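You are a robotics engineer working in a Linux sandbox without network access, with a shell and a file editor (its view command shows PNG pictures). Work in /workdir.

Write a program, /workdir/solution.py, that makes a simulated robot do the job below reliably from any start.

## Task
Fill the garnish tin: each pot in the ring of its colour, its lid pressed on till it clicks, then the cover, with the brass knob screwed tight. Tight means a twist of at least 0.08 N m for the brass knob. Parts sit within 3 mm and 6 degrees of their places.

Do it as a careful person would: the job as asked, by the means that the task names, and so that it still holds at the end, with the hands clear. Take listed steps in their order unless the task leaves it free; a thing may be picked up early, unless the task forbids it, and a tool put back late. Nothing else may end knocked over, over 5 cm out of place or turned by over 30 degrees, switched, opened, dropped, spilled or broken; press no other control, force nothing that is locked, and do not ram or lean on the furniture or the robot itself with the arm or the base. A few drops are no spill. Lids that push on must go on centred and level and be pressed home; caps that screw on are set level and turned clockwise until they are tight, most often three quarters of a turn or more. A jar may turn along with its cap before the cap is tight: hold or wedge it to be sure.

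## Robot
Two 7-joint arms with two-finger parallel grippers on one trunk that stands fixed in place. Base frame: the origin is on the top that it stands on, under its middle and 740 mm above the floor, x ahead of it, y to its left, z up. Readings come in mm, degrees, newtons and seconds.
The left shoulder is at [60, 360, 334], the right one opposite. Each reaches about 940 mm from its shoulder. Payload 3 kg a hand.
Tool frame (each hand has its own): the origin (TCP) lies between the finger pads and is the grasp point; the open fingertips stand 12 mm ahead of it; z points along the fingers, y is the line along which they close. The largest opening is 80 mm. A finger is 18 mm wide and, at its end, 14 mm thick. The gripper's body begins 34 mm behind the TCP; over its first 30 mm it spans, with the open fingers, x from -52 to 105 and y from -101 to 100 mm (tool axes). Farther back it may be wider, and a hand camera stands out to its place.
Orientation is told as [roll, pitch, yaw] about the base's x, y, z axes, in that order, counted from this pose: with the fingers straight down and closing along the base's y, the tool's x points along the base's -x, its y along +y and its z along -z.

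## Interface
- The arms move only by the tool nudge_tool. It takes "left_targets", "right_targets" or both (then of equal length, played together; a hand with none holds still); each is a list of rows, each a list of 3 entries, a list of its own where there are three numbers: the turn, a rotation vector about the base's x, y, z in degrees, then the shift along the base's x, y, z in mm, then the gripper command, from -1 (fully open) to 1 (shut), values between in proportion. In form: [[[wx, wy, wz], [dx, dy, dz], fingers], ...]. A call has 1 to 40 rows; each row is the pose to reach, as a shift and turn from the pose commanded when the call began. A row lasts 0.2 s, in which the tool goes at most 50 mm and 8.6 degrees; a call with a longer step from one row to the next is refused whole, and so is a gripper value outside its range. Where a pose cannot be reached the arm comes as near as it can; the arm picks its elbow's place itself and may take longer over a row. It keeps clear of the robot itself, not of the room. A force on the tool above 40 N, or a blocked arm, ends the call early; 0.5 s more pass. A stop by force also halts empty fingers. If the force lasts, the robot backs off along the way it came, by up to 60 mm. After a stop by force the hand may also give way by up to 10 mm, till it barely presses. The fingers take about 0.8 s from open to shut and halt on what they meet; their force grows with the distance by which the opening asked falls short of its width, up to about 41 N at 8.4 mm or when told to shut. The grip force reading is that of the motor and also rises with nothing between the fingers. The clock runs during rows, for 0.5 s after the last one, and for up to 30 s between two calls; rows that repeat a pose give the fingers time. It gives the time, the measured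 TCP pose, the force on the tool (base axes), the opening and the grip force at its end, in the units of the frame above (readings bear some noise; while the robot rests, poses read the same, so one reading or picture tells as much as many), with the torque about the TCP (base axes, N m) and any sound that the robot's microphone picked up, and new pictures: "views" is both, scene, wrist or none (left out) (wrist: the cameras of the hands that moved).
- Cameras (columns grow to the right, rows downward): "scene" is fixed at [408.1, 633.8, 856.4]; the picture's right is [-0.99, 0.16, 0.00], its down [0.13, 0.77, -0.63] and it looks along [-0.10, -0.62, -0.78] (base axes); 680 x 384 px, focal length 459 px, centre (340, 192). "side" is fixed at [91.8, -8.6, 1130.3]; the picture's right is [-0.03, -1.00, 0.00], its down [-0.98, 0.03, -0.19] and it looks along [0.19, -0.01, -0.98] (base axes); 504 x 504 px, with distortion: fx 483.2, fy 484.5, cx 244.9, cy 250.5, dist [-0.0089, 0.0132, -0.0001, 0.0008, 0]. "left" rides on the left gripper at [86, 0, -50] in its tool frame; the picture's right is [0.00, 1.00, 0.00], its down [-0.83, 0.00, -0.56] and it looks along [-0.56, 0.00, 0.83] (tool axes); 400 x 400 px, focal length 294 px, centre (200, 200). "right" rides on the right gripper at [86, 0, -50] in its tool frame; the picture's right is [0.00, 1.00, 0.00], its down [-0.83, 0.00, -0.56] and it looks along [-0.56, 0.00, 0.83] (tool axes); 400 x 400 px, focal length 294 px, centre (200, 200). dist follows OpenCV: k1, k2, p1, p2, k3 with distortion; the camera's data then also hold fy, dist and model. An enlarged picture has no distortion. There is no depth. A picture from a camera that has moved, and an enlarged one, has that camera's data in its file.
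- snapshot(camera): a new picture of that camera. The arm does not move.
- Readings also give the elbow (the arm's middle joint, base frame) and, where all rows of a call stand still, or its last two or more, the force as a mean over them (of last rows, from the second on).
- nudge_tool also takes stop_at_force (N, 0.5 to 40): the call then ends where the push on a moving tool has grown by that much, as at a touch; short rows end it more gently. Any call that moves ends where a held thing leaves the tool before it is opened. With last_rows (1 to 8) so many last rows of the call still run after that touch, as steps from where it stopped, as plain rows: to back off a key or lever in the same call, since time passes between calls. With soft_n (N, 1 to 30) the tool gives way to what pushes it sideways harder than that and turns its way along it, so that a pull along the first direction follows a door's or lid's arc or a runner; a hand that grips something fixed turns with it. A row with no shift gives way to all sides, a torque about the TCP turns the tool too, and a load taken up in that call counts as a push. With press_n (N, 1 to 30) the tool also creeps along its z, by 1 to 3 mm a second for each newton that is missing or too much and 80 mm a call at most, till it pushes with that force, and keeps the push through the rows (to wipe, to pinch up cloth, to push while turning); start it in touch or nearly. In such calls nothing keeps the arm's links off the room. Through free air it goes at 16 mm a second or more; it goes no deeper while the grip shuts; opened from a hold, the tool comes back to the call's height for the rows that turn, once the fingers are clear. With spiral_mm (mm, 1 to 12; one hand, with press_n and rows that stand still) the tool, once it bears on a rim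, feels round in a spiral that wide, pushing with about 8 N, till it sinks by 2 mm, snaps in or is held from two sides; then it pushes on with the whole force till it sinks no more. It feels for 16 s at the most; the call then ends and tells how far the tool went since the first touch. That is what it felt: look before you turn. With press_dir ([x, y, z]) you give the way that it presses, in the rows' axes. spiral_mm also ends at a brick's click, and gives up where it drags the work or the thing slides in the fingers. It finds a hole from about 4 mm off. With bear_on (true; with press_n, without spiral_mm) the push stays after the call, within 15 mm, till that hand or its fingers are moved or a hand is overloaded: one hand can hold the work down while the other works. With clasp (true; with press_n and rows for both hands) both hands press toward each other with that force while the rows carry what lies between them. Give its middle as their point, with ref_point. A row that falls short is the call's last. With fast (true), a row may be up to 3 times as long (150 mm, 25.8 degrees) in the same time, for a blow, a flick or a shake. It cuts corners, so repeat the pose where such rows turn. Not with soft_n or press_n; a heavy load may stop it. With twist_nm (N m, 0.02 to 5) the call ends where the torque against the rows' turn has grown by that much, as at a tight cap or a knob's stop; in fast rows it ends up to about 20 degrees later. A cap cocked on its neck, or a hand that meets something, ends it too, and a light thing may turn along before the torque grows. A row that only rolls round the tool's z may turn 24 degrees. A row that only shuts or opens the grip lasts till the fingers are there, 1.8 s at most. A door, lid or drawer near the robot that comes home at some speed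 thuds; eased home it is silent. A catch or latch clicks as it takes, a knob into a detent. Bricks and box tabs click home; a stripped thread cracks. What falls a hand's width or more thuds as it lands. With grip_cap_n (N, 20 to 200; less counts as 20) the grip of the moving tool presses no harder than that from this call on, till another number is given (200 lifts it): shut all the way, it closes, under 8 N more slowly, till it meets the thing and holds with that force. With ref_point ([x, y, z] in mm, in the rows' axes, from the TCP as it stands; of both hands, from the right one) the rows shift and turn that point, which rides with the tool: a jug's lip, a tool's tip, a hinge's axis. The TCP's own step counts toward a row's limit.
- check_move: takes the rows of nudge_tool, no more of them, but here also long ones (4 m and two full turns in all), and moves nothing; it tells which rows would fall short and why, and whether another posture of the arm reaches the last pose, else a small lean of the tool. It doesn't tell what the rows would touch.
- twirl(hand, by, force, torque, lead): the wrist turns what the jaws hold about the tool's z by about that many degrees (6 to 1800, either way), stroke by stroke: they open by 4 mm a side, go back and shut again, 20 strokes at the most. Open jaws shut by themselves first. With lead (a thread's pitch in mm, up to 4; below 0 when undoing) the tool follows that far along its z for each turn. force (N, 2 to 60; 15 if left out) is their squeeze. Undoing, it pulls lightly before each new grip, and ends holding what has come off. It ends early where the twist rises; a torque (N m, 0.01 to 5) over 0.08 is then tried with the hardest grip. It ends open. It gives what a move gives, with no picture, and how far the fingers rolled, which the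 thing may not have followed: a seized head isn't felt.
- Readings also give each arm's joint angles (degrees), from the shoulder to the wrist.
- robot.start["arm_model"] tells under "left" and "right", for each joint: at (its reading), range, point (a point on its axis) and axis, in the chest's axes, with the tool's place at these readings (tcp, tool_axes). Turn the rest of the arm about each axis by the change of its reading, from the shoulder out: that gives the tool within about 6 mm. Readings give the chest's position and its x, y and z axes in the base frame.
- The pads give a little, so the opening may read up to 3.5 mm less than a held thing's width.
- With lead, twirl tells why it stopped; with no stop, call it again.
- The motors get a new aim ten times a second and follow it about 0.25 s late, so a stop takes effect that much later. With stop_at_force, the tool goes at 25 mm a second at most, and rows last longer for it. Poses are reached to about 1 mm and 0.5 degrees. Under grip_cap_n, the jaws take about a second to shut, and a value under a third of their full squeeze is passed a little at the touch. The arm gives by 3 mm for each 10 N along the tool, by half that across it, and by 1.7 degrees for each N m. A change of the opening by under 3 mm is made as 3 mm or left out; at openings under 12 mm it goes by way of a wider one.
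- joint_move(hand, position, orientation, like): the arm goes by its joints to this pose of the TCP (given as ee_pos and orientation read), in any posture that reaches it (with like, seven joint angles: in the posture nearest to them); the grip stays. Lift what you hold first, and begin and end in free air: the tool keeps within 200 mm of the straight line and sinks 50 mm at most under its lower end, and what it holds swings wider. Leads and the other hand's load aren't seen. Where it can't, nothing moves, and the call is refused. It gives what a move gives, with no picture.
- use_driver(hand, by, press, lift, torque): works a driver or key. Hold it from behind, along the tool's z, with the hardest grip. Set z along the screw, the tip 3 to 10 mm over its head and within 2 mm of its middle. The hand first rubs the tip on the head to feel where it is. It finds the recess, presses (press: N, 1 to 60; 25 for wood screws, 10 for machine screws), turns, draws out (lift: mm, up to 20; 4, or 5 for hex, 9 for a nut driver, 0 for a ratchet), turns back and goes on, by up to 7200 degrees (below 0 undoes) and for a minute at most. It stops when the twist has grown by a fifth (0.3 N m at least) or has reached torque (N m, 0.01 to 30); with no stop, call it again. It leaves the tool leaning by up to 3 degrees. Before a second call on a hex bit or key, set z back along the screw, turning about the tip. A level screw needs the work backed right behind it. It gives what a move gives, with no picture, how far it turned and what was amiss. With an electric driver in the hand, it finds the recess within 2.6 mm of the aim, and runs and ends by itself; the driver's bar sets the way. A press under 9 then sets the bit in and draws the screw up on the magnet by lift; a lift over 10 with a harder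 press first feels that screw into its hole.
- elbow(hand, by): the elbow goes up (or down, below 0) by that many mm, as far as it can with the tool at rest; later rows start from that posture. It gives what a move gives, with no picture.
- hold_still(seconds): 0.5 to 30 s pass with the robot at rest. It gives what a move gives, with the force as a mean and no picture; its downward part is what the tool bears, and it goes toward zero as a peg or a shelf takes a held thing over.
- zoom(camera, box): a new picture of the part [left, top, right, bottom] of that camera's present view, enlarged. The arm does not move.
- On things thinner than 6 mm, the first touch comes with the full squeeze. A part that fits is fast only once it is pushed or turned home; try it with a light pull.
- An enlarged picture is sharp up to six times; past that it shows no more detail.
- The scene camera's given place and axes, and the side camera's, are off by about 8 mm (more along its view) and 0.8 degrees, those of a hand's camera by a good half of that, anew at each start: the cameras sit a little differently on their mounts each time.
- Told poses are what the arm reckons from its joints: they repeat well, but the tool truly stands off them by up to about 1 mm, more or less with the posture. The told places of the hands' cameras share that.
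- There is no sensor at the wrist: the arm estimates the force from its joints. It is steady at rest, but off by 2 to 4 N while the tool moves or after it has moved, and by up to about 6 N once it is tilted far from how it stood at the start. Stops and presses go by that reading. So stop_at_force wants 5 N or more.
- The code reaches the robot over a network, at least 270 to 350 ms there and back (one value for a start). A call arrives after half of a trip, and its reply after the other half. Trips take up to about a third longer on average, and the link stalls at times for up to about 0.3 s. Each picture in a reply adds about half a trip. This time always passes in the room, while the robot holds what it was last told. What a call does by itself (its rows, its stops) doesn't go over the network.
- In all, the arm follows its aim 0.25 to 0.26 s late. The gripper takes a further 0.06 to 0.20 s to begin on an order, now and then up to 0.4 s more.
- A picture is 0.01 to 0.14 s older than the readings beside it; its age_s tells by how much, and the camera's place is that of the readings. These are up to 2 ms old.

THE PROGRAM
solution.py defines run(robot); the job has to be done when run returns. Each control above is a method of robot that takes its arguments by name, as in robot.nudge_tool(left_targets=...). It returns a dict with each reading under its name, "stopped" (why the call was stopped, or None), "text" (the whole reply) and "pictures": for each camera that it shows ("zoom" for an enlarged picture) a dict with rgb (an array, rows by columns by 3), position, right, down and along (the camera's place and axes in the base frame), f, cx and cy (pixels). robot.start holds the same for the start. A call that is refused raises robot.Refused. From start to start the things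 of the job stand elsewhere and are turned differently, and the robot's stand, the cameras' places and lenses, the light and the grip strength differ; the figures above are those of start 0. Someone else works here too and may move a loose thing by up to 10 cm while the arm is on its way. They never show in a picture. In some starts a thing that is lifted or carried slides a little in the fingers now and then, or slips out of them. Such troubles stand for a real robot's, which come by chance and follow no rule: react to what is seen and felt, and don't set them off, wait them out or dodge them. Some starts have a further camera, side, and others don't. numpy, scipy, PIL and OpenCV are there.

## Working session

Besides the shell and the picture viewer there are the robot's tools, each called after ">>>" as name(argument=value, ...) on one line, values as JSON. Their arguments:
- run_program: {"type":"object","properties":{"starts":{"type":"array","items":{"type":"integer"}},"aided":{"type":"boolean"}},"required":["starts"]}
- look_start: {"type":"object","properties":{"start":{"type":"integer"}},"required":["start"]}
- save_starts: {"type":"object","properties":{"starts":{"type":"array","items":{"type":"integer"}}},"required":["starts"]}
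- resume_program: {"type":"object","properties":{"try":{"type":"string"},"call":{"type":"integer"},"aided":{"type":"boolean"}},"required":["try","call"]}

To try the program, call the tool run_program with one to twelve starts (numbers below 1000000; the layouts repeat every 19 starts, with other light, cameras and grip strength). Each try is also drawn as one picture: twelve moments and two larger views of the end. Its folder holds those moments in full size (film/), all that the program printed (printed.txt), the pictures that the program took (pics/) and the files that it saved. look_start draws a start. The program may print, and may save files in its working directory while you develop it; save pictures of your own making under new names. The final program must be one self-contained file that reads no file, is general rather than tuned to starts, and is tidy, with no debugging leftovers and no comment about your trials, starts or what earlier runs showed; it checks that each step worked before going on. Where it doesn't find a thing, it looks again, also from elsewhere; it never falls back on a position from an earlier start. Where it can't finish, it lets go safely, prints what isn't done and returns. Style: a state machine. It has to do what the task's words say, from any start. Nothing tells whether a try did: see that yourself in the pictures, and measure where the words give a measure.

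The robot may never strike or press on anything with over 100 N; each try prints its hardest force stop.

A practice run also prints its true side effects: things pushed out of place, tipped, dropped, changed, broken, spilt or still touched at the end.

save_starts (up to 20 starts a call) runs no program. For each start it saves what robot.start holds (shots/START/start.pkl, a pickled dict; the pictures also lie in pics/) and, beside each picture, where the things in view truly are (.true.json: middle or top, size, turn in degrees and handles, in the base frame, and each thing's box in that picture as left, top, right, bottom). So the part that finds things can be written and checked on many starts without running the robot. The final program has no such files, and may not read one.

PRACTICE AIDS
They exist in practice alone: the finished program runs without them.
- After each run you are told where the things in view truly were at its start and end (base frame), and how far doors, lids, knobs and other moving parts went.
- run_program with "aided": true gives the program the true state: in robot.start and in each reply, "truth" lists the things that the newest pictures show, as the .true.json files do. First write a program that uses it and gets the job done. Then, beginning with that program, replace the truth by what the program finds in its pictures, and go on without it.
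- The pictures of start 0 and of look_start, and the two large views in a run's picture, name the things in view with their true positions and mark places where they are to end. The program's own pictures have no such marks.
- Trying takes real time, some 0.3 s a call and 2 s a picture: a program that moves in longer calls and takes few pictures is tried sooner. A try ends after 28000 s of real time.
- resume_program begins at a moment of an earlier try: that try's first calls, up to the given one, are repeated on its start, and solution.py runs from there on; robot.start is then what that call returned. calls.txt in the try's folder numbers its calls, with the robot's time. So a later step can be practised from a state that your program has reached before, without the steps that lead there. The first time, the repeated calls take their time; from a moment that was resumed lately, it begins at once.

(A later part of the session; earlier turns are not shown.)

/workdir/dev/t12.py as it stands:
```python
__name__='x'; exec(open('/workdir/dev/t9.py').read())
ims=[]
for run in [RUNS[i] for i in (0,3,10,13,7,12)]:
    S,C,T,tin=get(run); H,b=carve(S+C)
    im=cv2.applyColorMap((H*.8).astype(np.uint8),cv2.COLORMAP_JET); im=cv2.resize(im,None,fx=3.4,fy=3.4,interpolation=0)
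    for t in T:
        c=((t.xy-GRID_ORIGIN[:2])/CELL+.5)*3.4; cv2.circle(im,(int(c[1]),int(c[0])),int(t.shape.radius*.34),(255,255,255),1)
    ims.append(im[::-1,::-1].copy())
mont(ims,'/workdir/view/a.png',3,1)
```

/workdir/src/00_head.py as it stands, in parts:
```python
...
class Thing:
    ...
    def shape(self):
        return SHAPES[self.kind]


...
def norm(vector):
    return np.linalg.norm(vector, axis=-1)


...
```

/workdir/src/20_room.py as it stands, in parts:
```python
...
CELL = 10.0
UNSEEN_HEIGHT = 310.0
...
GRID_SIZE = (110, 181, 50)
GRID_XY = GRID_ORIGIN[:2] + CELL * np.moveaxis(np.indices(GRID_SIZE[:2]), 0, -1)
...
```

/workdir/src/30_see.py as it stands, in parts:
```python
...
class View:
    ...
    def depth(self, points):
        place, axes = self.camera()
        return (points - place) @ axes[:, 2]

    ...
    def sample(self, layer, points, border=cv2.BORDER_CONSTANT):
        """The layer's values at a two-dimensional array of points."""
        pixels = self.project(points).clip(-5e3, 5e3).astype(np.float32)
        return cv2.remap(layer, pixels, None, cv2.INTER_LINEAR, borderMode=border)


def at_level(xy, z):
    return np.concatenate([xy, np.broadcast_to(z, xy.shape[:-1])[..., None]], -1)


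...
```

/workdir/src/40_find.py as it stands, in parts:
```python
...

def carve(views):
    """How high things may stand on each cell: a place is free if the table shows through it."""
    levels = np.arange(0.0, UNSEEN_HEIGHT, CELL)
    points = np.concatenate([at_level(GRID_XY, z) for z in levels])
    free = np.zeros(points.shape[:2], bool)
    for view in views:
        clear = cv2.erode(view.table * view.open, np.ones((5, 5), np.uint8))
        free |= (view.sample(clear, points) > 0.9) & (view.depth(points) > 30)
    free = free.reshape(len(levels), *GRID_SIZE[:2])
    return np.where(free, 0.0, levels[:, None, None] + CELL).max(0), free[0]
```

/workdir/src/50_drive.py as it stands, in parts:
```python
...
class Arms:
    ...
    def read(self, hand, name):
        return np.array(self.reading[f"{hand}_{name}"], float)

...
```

View /workdir/view/a.png

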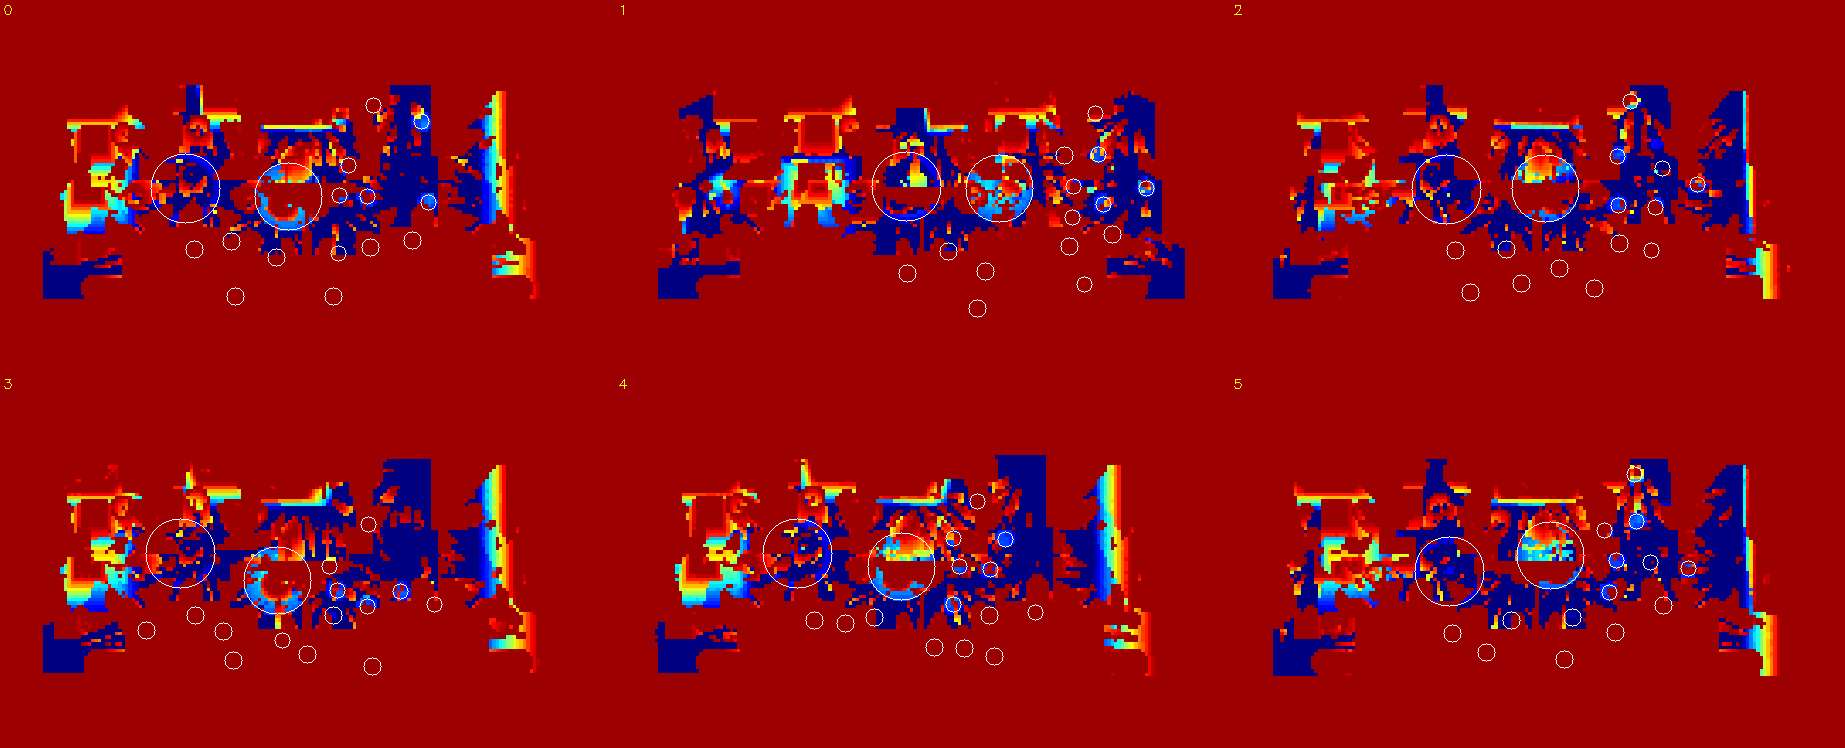

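```bash
cd /workdir; python3 - <<'E'
s=open('src/40_find.py').read()
a=s.index('def carve')
s=s[:a]+'''def carve(views, things):
    """How high unknown things may stand on each cell, and where the table is bare.

    A place is free if the table shows through it. What is left has to stand on the table,
    with a small overhang at most."""
    levels = np.arange(0.0, UNSEEN_HEIGHT, CELL)
    points = np.concatenate([at_level(GRID_XY, z) for z in levels])
    free = np.zeros(points.shape[:2], bool)
    for view in views:
        clear = cv2.erode(view.table * view.open, np.ones((3, 3), np.uint8))
        free |= (view.sample(clear, points) > 0.9) & (view.depth(points) > 30)
    free = free.reshape(len(levels), *GRID_SIZE[:2])
    for thing in things:
        free |= norm(GRID_XY - thing.xy) < thing.shape.radius + 22
    bare = free[0].copy()
    free |= (GRID_XY[..., 0] < 200) & (abs(GRID_XY[..., 1]) < 600)
    standing = np.logical_and.accumulate(~free)
    standing &= ndimage.binary_opening(standing[0], np.ones((3, 3), bool))
    solid = ~free & ndimage.binary_dilation(standing, np.ones((1, 5, 5), bool))
    return np.where(solid, levels[:, None, None] + CELL, 0.0).max(0), bare

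'''
open('src/40_find.py','w').write(s)
E
sed -i 's/carve(S+C)/carve(S+C,T)/' dev/t12.py; python3 dev/t12.py
```

```text
(no output)
```

View /workdir/view/a.png

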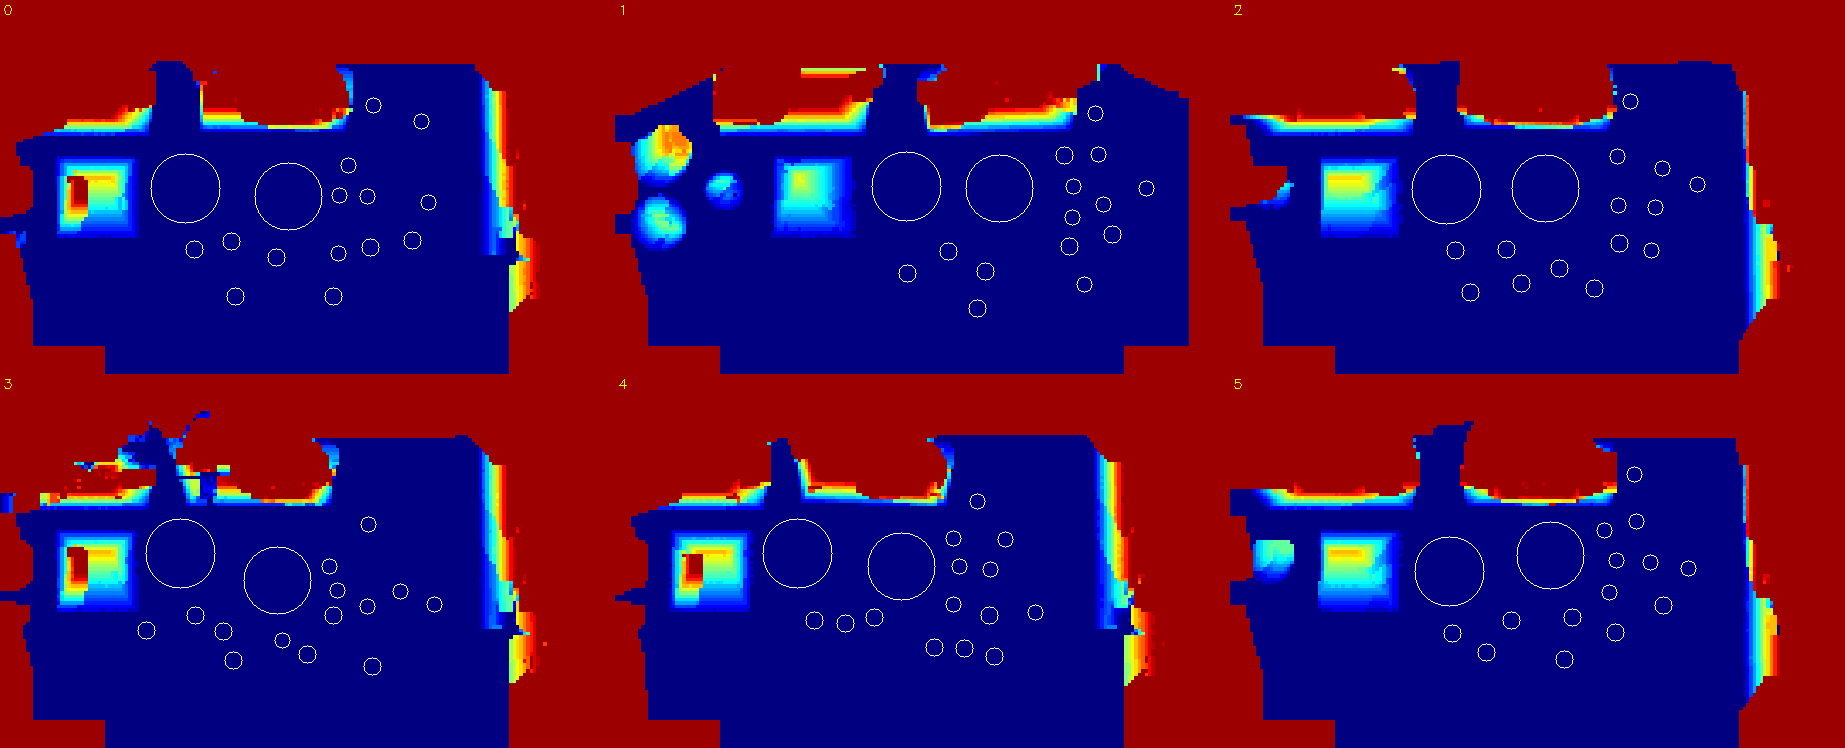

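```bash
cd /workdir && ls -la . src dev runs | head -100 && cat src/00_head.py src/10_arm.py src/20_room.py
```

```text
.:
total 60
drwxr-xr-x  9 agent agent  4096 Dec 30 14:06 .
drwxr-xr-x 22 root  root   4096 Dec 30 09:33 ..
drwxr-xr-x  3 agent agent  4096 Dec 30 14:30 dev
drwxr-xr-x  2 agent agent  4096 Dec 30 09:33 pics
drwxr-xr-x 29 agent agent  4096 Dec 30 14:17 runs
drwxr-xr-x 21 agent agent  4096 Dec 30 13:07 shots
-rw-r--r--  1 agent agent 20720 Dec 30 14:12 solution.py
drwxr-xr-x  2 agent agent  4096 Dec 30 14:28 src
drwxr-xr-x  3 agent agent  4096 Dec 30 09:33 start0
drwxr-xr-x  2 agent agent  4096 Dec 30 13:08 view

dev:
total 332
drwxr-xr-x 3 agent agent   4096 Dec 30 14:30 .
drwxr-xr-x 9 agent agent   4096 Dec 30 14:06 ..
-rw-r--r-- 1 agent agent   2549 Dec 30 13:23 base.py
-rw-r--r-- 1 agent agent    911 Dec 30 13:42 body.py
-rw-r--r-- 1 agent agent   4845 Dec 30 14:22 cal.pkl
-rw-r--r-- 1 agent agent   1361 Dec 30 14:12 collect1.py
-rw-r--r-- 1 agent agent    256 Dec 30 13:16 e_left0.npy
-rw-r--r-- 1 agent agent    256 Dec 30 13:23 e_right0.npy
-rw-r--r-- 1 agent agent   1844 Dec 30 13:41 kin.py
-rw-r--r-- 1 agent agent    950 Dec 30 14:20 lib.py
-rw-r--r-- 1 agent agent    817 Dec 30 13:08 mont.py
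-rw-r--r-- 1 agent agent 232281 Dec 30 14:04 o5.pkl
drwxr-xr-x 2 agent agent   4096 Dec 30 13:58 old
-rw-r--r-- 1 agent agent   2092 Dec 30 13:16 t1.py
-rw-r--r-- 1 agent agent    771 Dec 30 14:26 t10.py
-rw-r--r-- 1 agent agent    671 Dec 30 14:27 t11.py
-rw-r--r-- 1 agent agent    485 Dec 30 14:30 t12.py
-rw-r--r-- 1 agent agent   1941 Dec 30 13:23 t2.py
-rw-r--r-- 1 agent agent    932 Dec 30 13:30 t3.py
-rw-r--r-- 1 agent agent   1010 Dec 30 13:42 t4.py
-rw-r--r-- 1 agent agent   2504 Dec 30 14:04 t5.py
-rw-r--r-- 1 agent agent   1601 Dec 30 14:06 t6.py
-rw-r--r-- 1 agent agent   1023 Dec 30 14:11 t7.py
-rw-r--r-- 1 agent agent    547 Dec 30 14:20 t8.py
-rw-r--r-- 1 agent agent   1273 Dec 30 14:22 t9.py
-rw-r--r-- 1 agent agent   1374 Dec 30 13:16 vis0.py

runs:
total 116
drwxr-xr-x 29 agent agent 4096 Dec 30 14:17 .
drwxr-xr-x  9 agent agent 4096 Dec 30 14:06 ..
drwxr-xr-x  4 agent agent 4096 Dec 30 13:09 002_start0
drwxr-xr-x  4 agent agent 4096 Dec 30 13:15 003_start0
drwxr-xr-x  4 agent agent 4096 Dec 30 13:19 004_start0
drwxr-xr-x  4 agent agent 4096 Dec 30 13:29 005_start0
drwxr-xr-x  3 agent agent 4096 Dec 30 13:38 006_start0
drwxr-xr-x  4 agent agent 4096 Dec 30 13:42 007_start0
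drwxr-xr-x  4 agent agent 4096 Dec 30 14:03 008_start0
drwxr-xr-x  4 agent agent 4096 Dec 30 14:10 009_start0
drwxr-xr-x  4 agent agent 4096 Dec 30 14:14 010_start13
drwxr-xr-x  4 agent agent 4096 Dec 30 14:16 011_start19
drwxr-xr-x  4 agent agent 4096 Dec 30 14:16 011_start20
drwxr-xr-x  4 agent agent 4096 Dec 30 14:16 011_start21
drwxr-xr-x  4 agent agent 4096 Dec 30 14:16 011_start22
drwxr-xr-x  4 agent agent 4096 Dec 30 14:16 011_start23
drwxr-xr-x  4 agent agent 4096 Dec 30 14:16 011_start24
drwxr-xr-x  4 agent agent 4096 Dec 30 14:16 011_start25
drwxr-xr-x  4 agent agent 4096 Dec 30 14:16 011_start26
drwxr-xr-x  4 agent agent 4096 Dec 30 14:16 011_start27
drwxr-xr-x  4 agent agent 4096 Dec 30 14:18 012_start28
drwxr-xr-x  4 agent agent 4096 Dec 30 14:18 012_start29
drwxr-xr-x  4 agent agent 4096 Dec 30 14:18 012_start30
drwxr-xr-x  4 agent agent 4096 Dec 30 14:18 012_start31
drwxr-xr-x  4 agent agent 4096 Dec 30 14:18 012_start33
drwxr-xr-x  4 agent agent 4096 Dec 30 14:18 012_start34
drwxr-xr-x  4 agent agent 4096 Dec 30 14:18 012_start35
drwxr-xr-x  4 agent agent 4096 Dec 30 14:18 012_start36
drwxr-xr-x  4 agent agent 4096 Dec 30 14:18 012_start37

src:
total 52
drwxr-xr-x 2 agent agent 4096 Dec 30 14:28 .
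drwxr-xr-x 9 agent agent 4096 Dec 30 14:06 ..
-rw-r--r-- 1 agent agent 3406 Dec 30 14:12 00_head.py
-rw-r--r-- 1 agent agent 6436 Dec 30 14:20 10_arm.py
-rw-r--r-- 1 agent agent 2702 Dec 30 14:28 20_room.py
-rw-r--r-- 1 agent agent 6948 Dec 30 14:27 30_see.py
-rw-r--r-- 1 agent agent 4234 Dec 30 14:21 35_tin.py
-rw-r--r-- 1 agent agent 3723 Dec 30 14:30 40_find.py
-rw-r--r-- 1 agent agent 6843 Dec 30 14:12 50_drive.py
"""Fill the garnish tin: seven pots in their rings, their lids, the cover and the brass knob.

The hand cameras survey the table and are calibrated on the tin. A state machine then takes
one part at a time: plan, look closely, grasp, carry, look again, fit, check.
Lengths are in mm and angles in degrees. A pose is [x, y, z, yaw, tilt]: yaw is the way the
hand camera faces, tilt leans the fingers about their closing line (positive: camera up).
"""
import itertools
from dataclasses import dataclass, field

import cv2
import numpy as np
from scipy import ndimage
from scipy.optimize import least_squares, linear_sum_assignment
from scipy.spatial.transform import Rotation

HANDS = ("right", "left")
OTHER = {"right": "left", "left": "right"}
FULL_OPEN = 80.0

COLOURS = ("red", "green", "white", "purple", "yellow", "blue", "pink")
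RING_CIRCLE = 66.0


@dataclass(frozen=True)
class Shape:
    """A round part: its size, where it is gripped and how the jaws read on it."""
    radius: float
    height: float
    grip_z: float
    grip_width: float = 0.0
    opening: float = FULL_OPEN
    squeeze: float = 200.0


SHAPES = {
    "tin": Shape(100.0, 60.0, 0.0),
    "pot": Shape(24.0, 36.5, 30.0, 47.0, 68.0, 25.0),
    "lid": Shape(27.0, 20.0, 22.8, 12.5, 32.0),
    "cover": Shape(104.0, 18.0, 27.3, 21.0, 44.0),
    "knob": Shape(15.0, 26.5, 19.5, 28.5, 50.0),
}
LID_DISC_Z = 9.5


@dataclass(eq=False)
class Thing:
    """A part on the table, or in the tin once `fitted`."""
    kind: str
    xy: np.ndarray
    score: float = 0.0
    colour: str = ""
    fitted: bool = False
    tint: np.ndarray = None
    tries: int = 0

    @property
    def shape(self):
        return SHAPES[self.kind]


class Trouble(Exception):
    """A step did not work as it should."""


# ---------------------------------------------------------------------------- geometry

DOWN = np.diag([-1.0, 1.0, -1.0])


def rot_z(degrees):
    c, s = np.cos(np.radians(degrees)), np.sin(np.radians(degrees))
    o = np.zeros_like(c)
    return np.stack([c, -s, o, s, c, o, o, o, o + 1], -1).reshape(np.shape(c) + (3, 3))


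def rot_y(degrees):
    c, s = np.cos(np.radians(degrees)), np.sin(np.radians(degrees))
    o = np.zeros_like(c)
    return np.stack([c, o, s, o, o + 1, o, -s, o, c], -1).reshape(np.shape(c) + (3, 3))


def wrap(degrees):
    return (degrees + 180.0) % 360.0 - 180.0


def heading(degrees):
    return np.stack([np.cos(np.radians(degrees)), np.sin(np.radians(degrees))], -1)


def bearing(vector):
    return np.degrees(np.arctan2(vector[..., 1], vector[..., 0]))


def norm(vector):
    return np.linalg.norm(vector, axis=-1)


def make_pose(xy, z, yaw, tilt=0.0):
    return np.array([xy[0], xy[1], z, yaw, tilt], float)


def axes_of(pose):
    return rot_z(pose[..., 3]) @ rot_y(pose[..., 4]) @ DOWN


def shifted(pose, dx=0.0, dy=0.0, dz=0.0, turn=0.0):
    return pose + np.array([dx, dy, dz, turn, 0.0])


def backed_off(pose, distance):
    """The pose drawn back along the fingers."""
    return shifted(pose, *(-distance * axes_of(pose)[:, 2]))


def subdivide(corners, step=40.0, turn=8.0):
    """Poses along a polyline, without its first corner."""
    poses = []
    for a, b in zip(corners[:-1], corners[1:]):
        count = int(np.ceil(max(norm(b[:3] - a[:3]) / step, norm(b[3:] - a[3:]) / turn, 1e-6)))
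        poses.extend(np.linspace(a, b, count + 1)[1:])
    return np.array(poses)


# ---------------------------------------------------------------------------- arm model

SHOULDER = {"right": np.array([60.0, -360.0, 334.0]), "left": np.array([60.0, 360.0, 334.0])}
SIDE = {"right": 1.0, "left": -1.0}
JOINT_SIGN = {hand: np.where(np.arange(7) % 2, 1.0, side) for hand, side in SIDE.items()}
UPPER_ARM = np.array([82.5, 0.0, 316.0])
FOREARM = np.array([-82.5, 0.0, 384.0])
WRIST = np.array([-88.0, 0.0, 207.0])
JOINT_MIN = np.array([-164.0, -99.0, -164.0, 6.0, -164.0, -33.0, -209.0])
JOINT_MAX = np.array([164.0, 99.0, 164.0, 174.0, 164.0, 179.0, 119.0])
PARKED = np.array([-75.0, -25.0, 0.0, 140.0, 0.0, 65.0, -45.0])

# Balls that cover an arm: joint frame, centre in that frame, radius.
LINKS = np.array([
    (0, 0, 0, -180, 57), (0, 0, 0, -125, 57), (0, 0, -25, -65, 57), (0, 0, -72, 0, 57),
    (0, 0, -25, 0, 57), (1, 0, 25, 0, 57), (1, 0, 72, 0, 57), (1, 0, 25, 65, 57),
    (1, 0, 0, 125, 57), (1, 0, 0, 175, 57), (2, -82, 0, -95, 57), (2, -50, 25, -40, 55),
    (2, 0, 55, 0, 55), (3, 0, -55, 0, 55), (3, -50, -25, 45, 55), (3, -82, 0, 105, 57),
    (4, 0, 0, -225, 57), (4, 0, 40, -180, 48), (4, 0, 80, -135, 32), (4, 0, 88, -95, 32),
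    (4, 0, 90, -55, 36), (4, 0, 75, 0, 55), (5, 0, 0, 0, 52), (5, -45, 0, 0, 48),
    (5, -88, 0, -35, 48), (5, -88, 0, 15, 47), (6, 0, 0, -135, 46), (6, 0, 60, -122, 30),
    (6, 0, -60, -122, 30), (6, -35, 0, -52, 22), (6, 50, 0, -75, 14), (6, 86, 0, -55, 24)]
    + [(6, 0, y, -85, 32) for y in (-75, -25, 25, 75)]
    + [(6, 0, y, -56, 24) for y in (-82, -55, -27, 0, 27, 55, 82)], float)
SHOULDER_BALLS, FOREARM_BALLS, HAND_BALLS = slice(0, 7), slice(16, None), slice(26, None)
MOVING_BALLS, ELBOW_BALLS = slice(7, None), slice(13, 20)
# Balls that cover the stand and the arms' feet: centre, radius, gap that the robot keeps from it.
STAND = np.array(
    [(0, 0, 20, 54, 12), (0, 0, 70, 38, 12), (38, 0, 100, 32, 8), (0, 0, 105, 34, 8),
     (-50, 0, 105, 34, 8), (-90, 0, 110, 38, 8)]
    + [(-8 - 0.235 * (z - 135), 0, z, 24, 16) for z in range(150, 950, 40)]
    + [(x, y + dy, z, r, 34) for y in (-360, 360) for x, dy, z, r in (
        (60, 0, 30, 75), (60, 0, 105, 62), (-20, -40, 30, 60), (-20, 40, 30, 60), (0, 0, 80, 60))],
    float)
ARM_GAP = 25.0


def joint_frames(hand, q):
    """Axes and origins of the seven joint frames; the last one is the tool's."""
    angles = q * JOINT_SIGN[hand]
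    axes = list(itertools.accumulate(
        ((rot_y if i % 2 else rot_z)(angles[..., i]) for i in range(7)), np.matmul))
    shoulder = SHOULDER[hand] + np.zeros_like(q[..., :3])
    elbow = shoulder + axes[2] @ UPPER_ARM
    wrist = elbow + axes[3] @ FOREARM
    origins = [shoulder, shoulder, elbow, elbow, wrist, wrist, wrist + axes[5] @ WRIST]
    return np.stack(axes, -3), np.stack(origins, -2)


def finger_balls(opening):
    return np.array([(6, x, side * (opening / 2 + y), z, r) for side in (-1, 1) for x, y, z, r in (
        (-3, 7, 5, 7), (3, 7, 5, 7), (0, 10, -9, 11), (0, 13, -25, 13))], float)


def arm_balls(hand, q, extra=None):
    """Centres and radii of the balls that cover the arm in the postures q."""
    balls = LINKS if extra is None else np.vstack([LINKS, extra])
    axes, origins = joint_frames(hand, q)
    frame = balls[:, 0].astype(int)
    offsets = np.einsum("...ij,...j->...i", axes[..., frame, :, :], balls[:, 1:4])
    return origins[..., frame, :] + offsets, balls[:, 4]


def ball_gap(centres, radii, others, other_radii):
    square = ((centres ** 2).sum(-1)[..., None] + (others ** 2).sum(-1)[..., None, :]
              - 2 * centres @ np.swapaxes(others, -1, -2))
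    return (np.sqrt(np.maximum(square, 0)) - radii[:, None] - other_radii).min((-1, -2))


def joint_slack(q):
    return np.minimum(q - JOINT_MIN, JOINT_MAX - q).min(-1)


def postures(hand, pose):
    """Elbow-up joint angles that reach the pose, for a sweep of the last joint."""
    sign = JOINT_SIGN[hand]
    a7 = np.arange(JOINT_MIN[6] + 8, JOINT_MAX[6] - 8, 3.0) * sign[6]
    frame6 = axes_of(pose) @ rot_z(-a7)
    span = pose[:3] - frame6 @ WRIST - SHOULDER[hand]
    upper, fore = norm(UPPER_ARM), norm(FOREARM)
    with np.errstate(invalid="ignore"):
        bend = np.arccos(((span ** 2).sum(1) - upper ** 2 - fore ** 2) / (2 * upper * fore))
        a4 = np.degrees(bend) + bearing(UPPER_ARM[::-2]) - bearing(FOREARM[::-2])
        span4 = rot_y(-a4) @ UPPER_ARM + FOREARM
        span6 = np.einsum("nji,nj->ni", frame6, span)
        half = np.degrees(np.arccos(span4[:, 2] / norm(span6[:, ::2])))
    found = []
    for branch in (1, -1):
        a6 = branch * half - bearing(span6[:, ::-2])
        a5 = bearing(span4) - bearing(np.einsum("nij,nj->ni", rot_y(a6), span6))
        frame3 = frame6 @ rot_y(-a6) @ rot_z(-a5) @ rot_y(-a4)
        lean = np.where(frame3[:, 2, 0] < 0, 1.0, -1.0)
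        a1 = bearing(lean[:, None] * frame3[:, :2, 2])
        a2 = lean * np.degrees(np.arccos(np.clip(frame3[:, 2, 2], -1, 1)))
        a3 = bearing(lean[:, None] * frame3[:, 2, :2] * [-1, 1])
        found.append(np.c_[wrap(np.stack([a1, a2, a3, a4, a5, a6], 1)), a7] * sign)
    q = np.concatenate(found)
    return q[(joint_slack(q) > 3) & (abs(q[:, 2]) < 75) & (abs(q[:, 4]) < 135)]


def awkwardness(q):
    """Small for a posture with an upright elbow, a straight wrist and room in every joint."""
    slack = np.minimum(q - JOINT_MIN, JOINT_MAX - q)
    cramp = np.maximum(1 - slack / [30, 20, 30, 14, 30, 20, 40], 0)
    return (q[..., 2] / 70) ** 2 + (q[..., 4] / 70) ** 2 + 4 * (cramp ** 2).sum(-1)


def follow(hand, q, path):
    """The joint angles along a path when the arm moves as little as it can, or None."""
    trace = []
    for pose in path:
        target = axes_of(pose)
        for _ in range(3):
            axes, origins = joint_frames(hand, q)
            spin = axes[np.arange(7), :, 2 - np.arange(7) % 2] * JOINT_SIGN[hand][:, None]
            jacobian = np.radians(np.c_[np.cross(spin, origins[6] - origins), 300 * spin].T)
            twist = Rotation.from_matrix(target @ axes[6].T).as_rotvec()
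            error = np.r_[pose[:3] - origins[6], 300 * twist]
            ease = np.clip(np.minimum(q - JOINT_MIN, JOINT_MAX - q) / 12, 0.1, 1)
            weighted = jacobian * ease
            q = q + weighted.T @ np.linalg.solve(weighted @ jacobian.T + 1e-3 * np.eye(6), error)
        if norm(error) > 1 or joint_slack(q) < 2:
            return None
        trace.append(q)
    return np.array(trace)


# ---------------------------------------------------------------------------- obstacles

CELL = 10.0
UNSEEN_HEIGHT = 310.0
GRID_ORIGIN = np.array([-150.0, -900.0, 0.0])
GRID_SIZE = (110, 181, 50)
GRID_XY = GRID_ORIGIN[:2] + CELL * np.moveaxis(np.indices(GRID_SIZE[:2]), 0, -1)


class Room:
    """What the arms have to keep clear of: the robot, the parts and whatever else stands about."""

    def __init__(self):
        self.things = []
        self.bare = np.zeros(GRID_SIZE[:2], bool)
        unseen = (GRID_XY[..., 0] > 430) | (abs(GRID_XY[..., 1]) > 560)
        self.set_heights(np.where(unseen, UNSEEN_HEIGHT, 120.0))

    def set_heights(self, heights):
        free = np.arange(GRID_SIZE[2]) * CELL >= heights[..., None]
        free[-1, :, 0] = False
        self.distance = ndimage.distance_transform_edt(free) * CELL - CELL / 2

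    def furniture_gap(self, points):
        index = np.moveaxis((points - GRID_ORIGIN) / CELL, -1, 0)
        return ndimage.map_coordinates(self.distance, index, order=1, mode="nearest")

    def parts_gap(self, points, ignore):
        gap = np.full(points.shape[:-1], 500.0)
        for thing in self.things:
            if not thing.fitted and thing not in ignore:
                out = norm(points[..., :2] - thing.xy) - thing.shape.radius
                up = points[..., 2] - thing.shape.height
                outside = np.hypot(np.maximum(out, 0), np.maximum(up, 0))
                gap = np.minimum(gap, outside + np.minimum(np.maximum(out, up), 0))
        return gap

    def gaps(self, hand, q, idle, extra, ignore=()):
        """For each posture: the spare gap to the robot itself, and the gap to all else."""
        centres, radii = arm_balls(hand, q, extra)
        others, other_radii = arm_balls(OTHER[hand], idle, finger_balls(FULL_OPEN))

        def part(balls):
            return centres[:, balls], radii[balls]

        to_arms = np.minimum.reduce([
            ball_gap(*part(MOVING_BALLS), others, other_radii),
            ball_gap(*part(FOREARM_BALLS), *part(SHOULDER_BALLS)),
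            ball_gap(*part(HAND_BALLS), *part(ELBOW_BALLS))])
        stand = STAND[:, :3], STAND[:, 3] + STAND[:, 4]
        to_stand = ball_gap(*part(slice(MOVING_BALLS.start, len(LINKS))), *stand)
        to_extra = ball_gap(*part(slice(len(LINKS), None)), *stand) + 8
        centres, radii = part(MOVING_BALLS)
        to_room = np.minimum(self.furniture_gap(centres), self.parts_gap(centres, ignore)) - radii
        to_table = (centres[..., 2] - radii)[:, :len(LINKS) - MOVING_BALLS.start]
        to_robot = np.minimum(np.minimum(to_arms - ARM_GAP, to_stand), to_extra)
        return to_robot, np.minimum(to_room.min(1), to_table.min(1))
```

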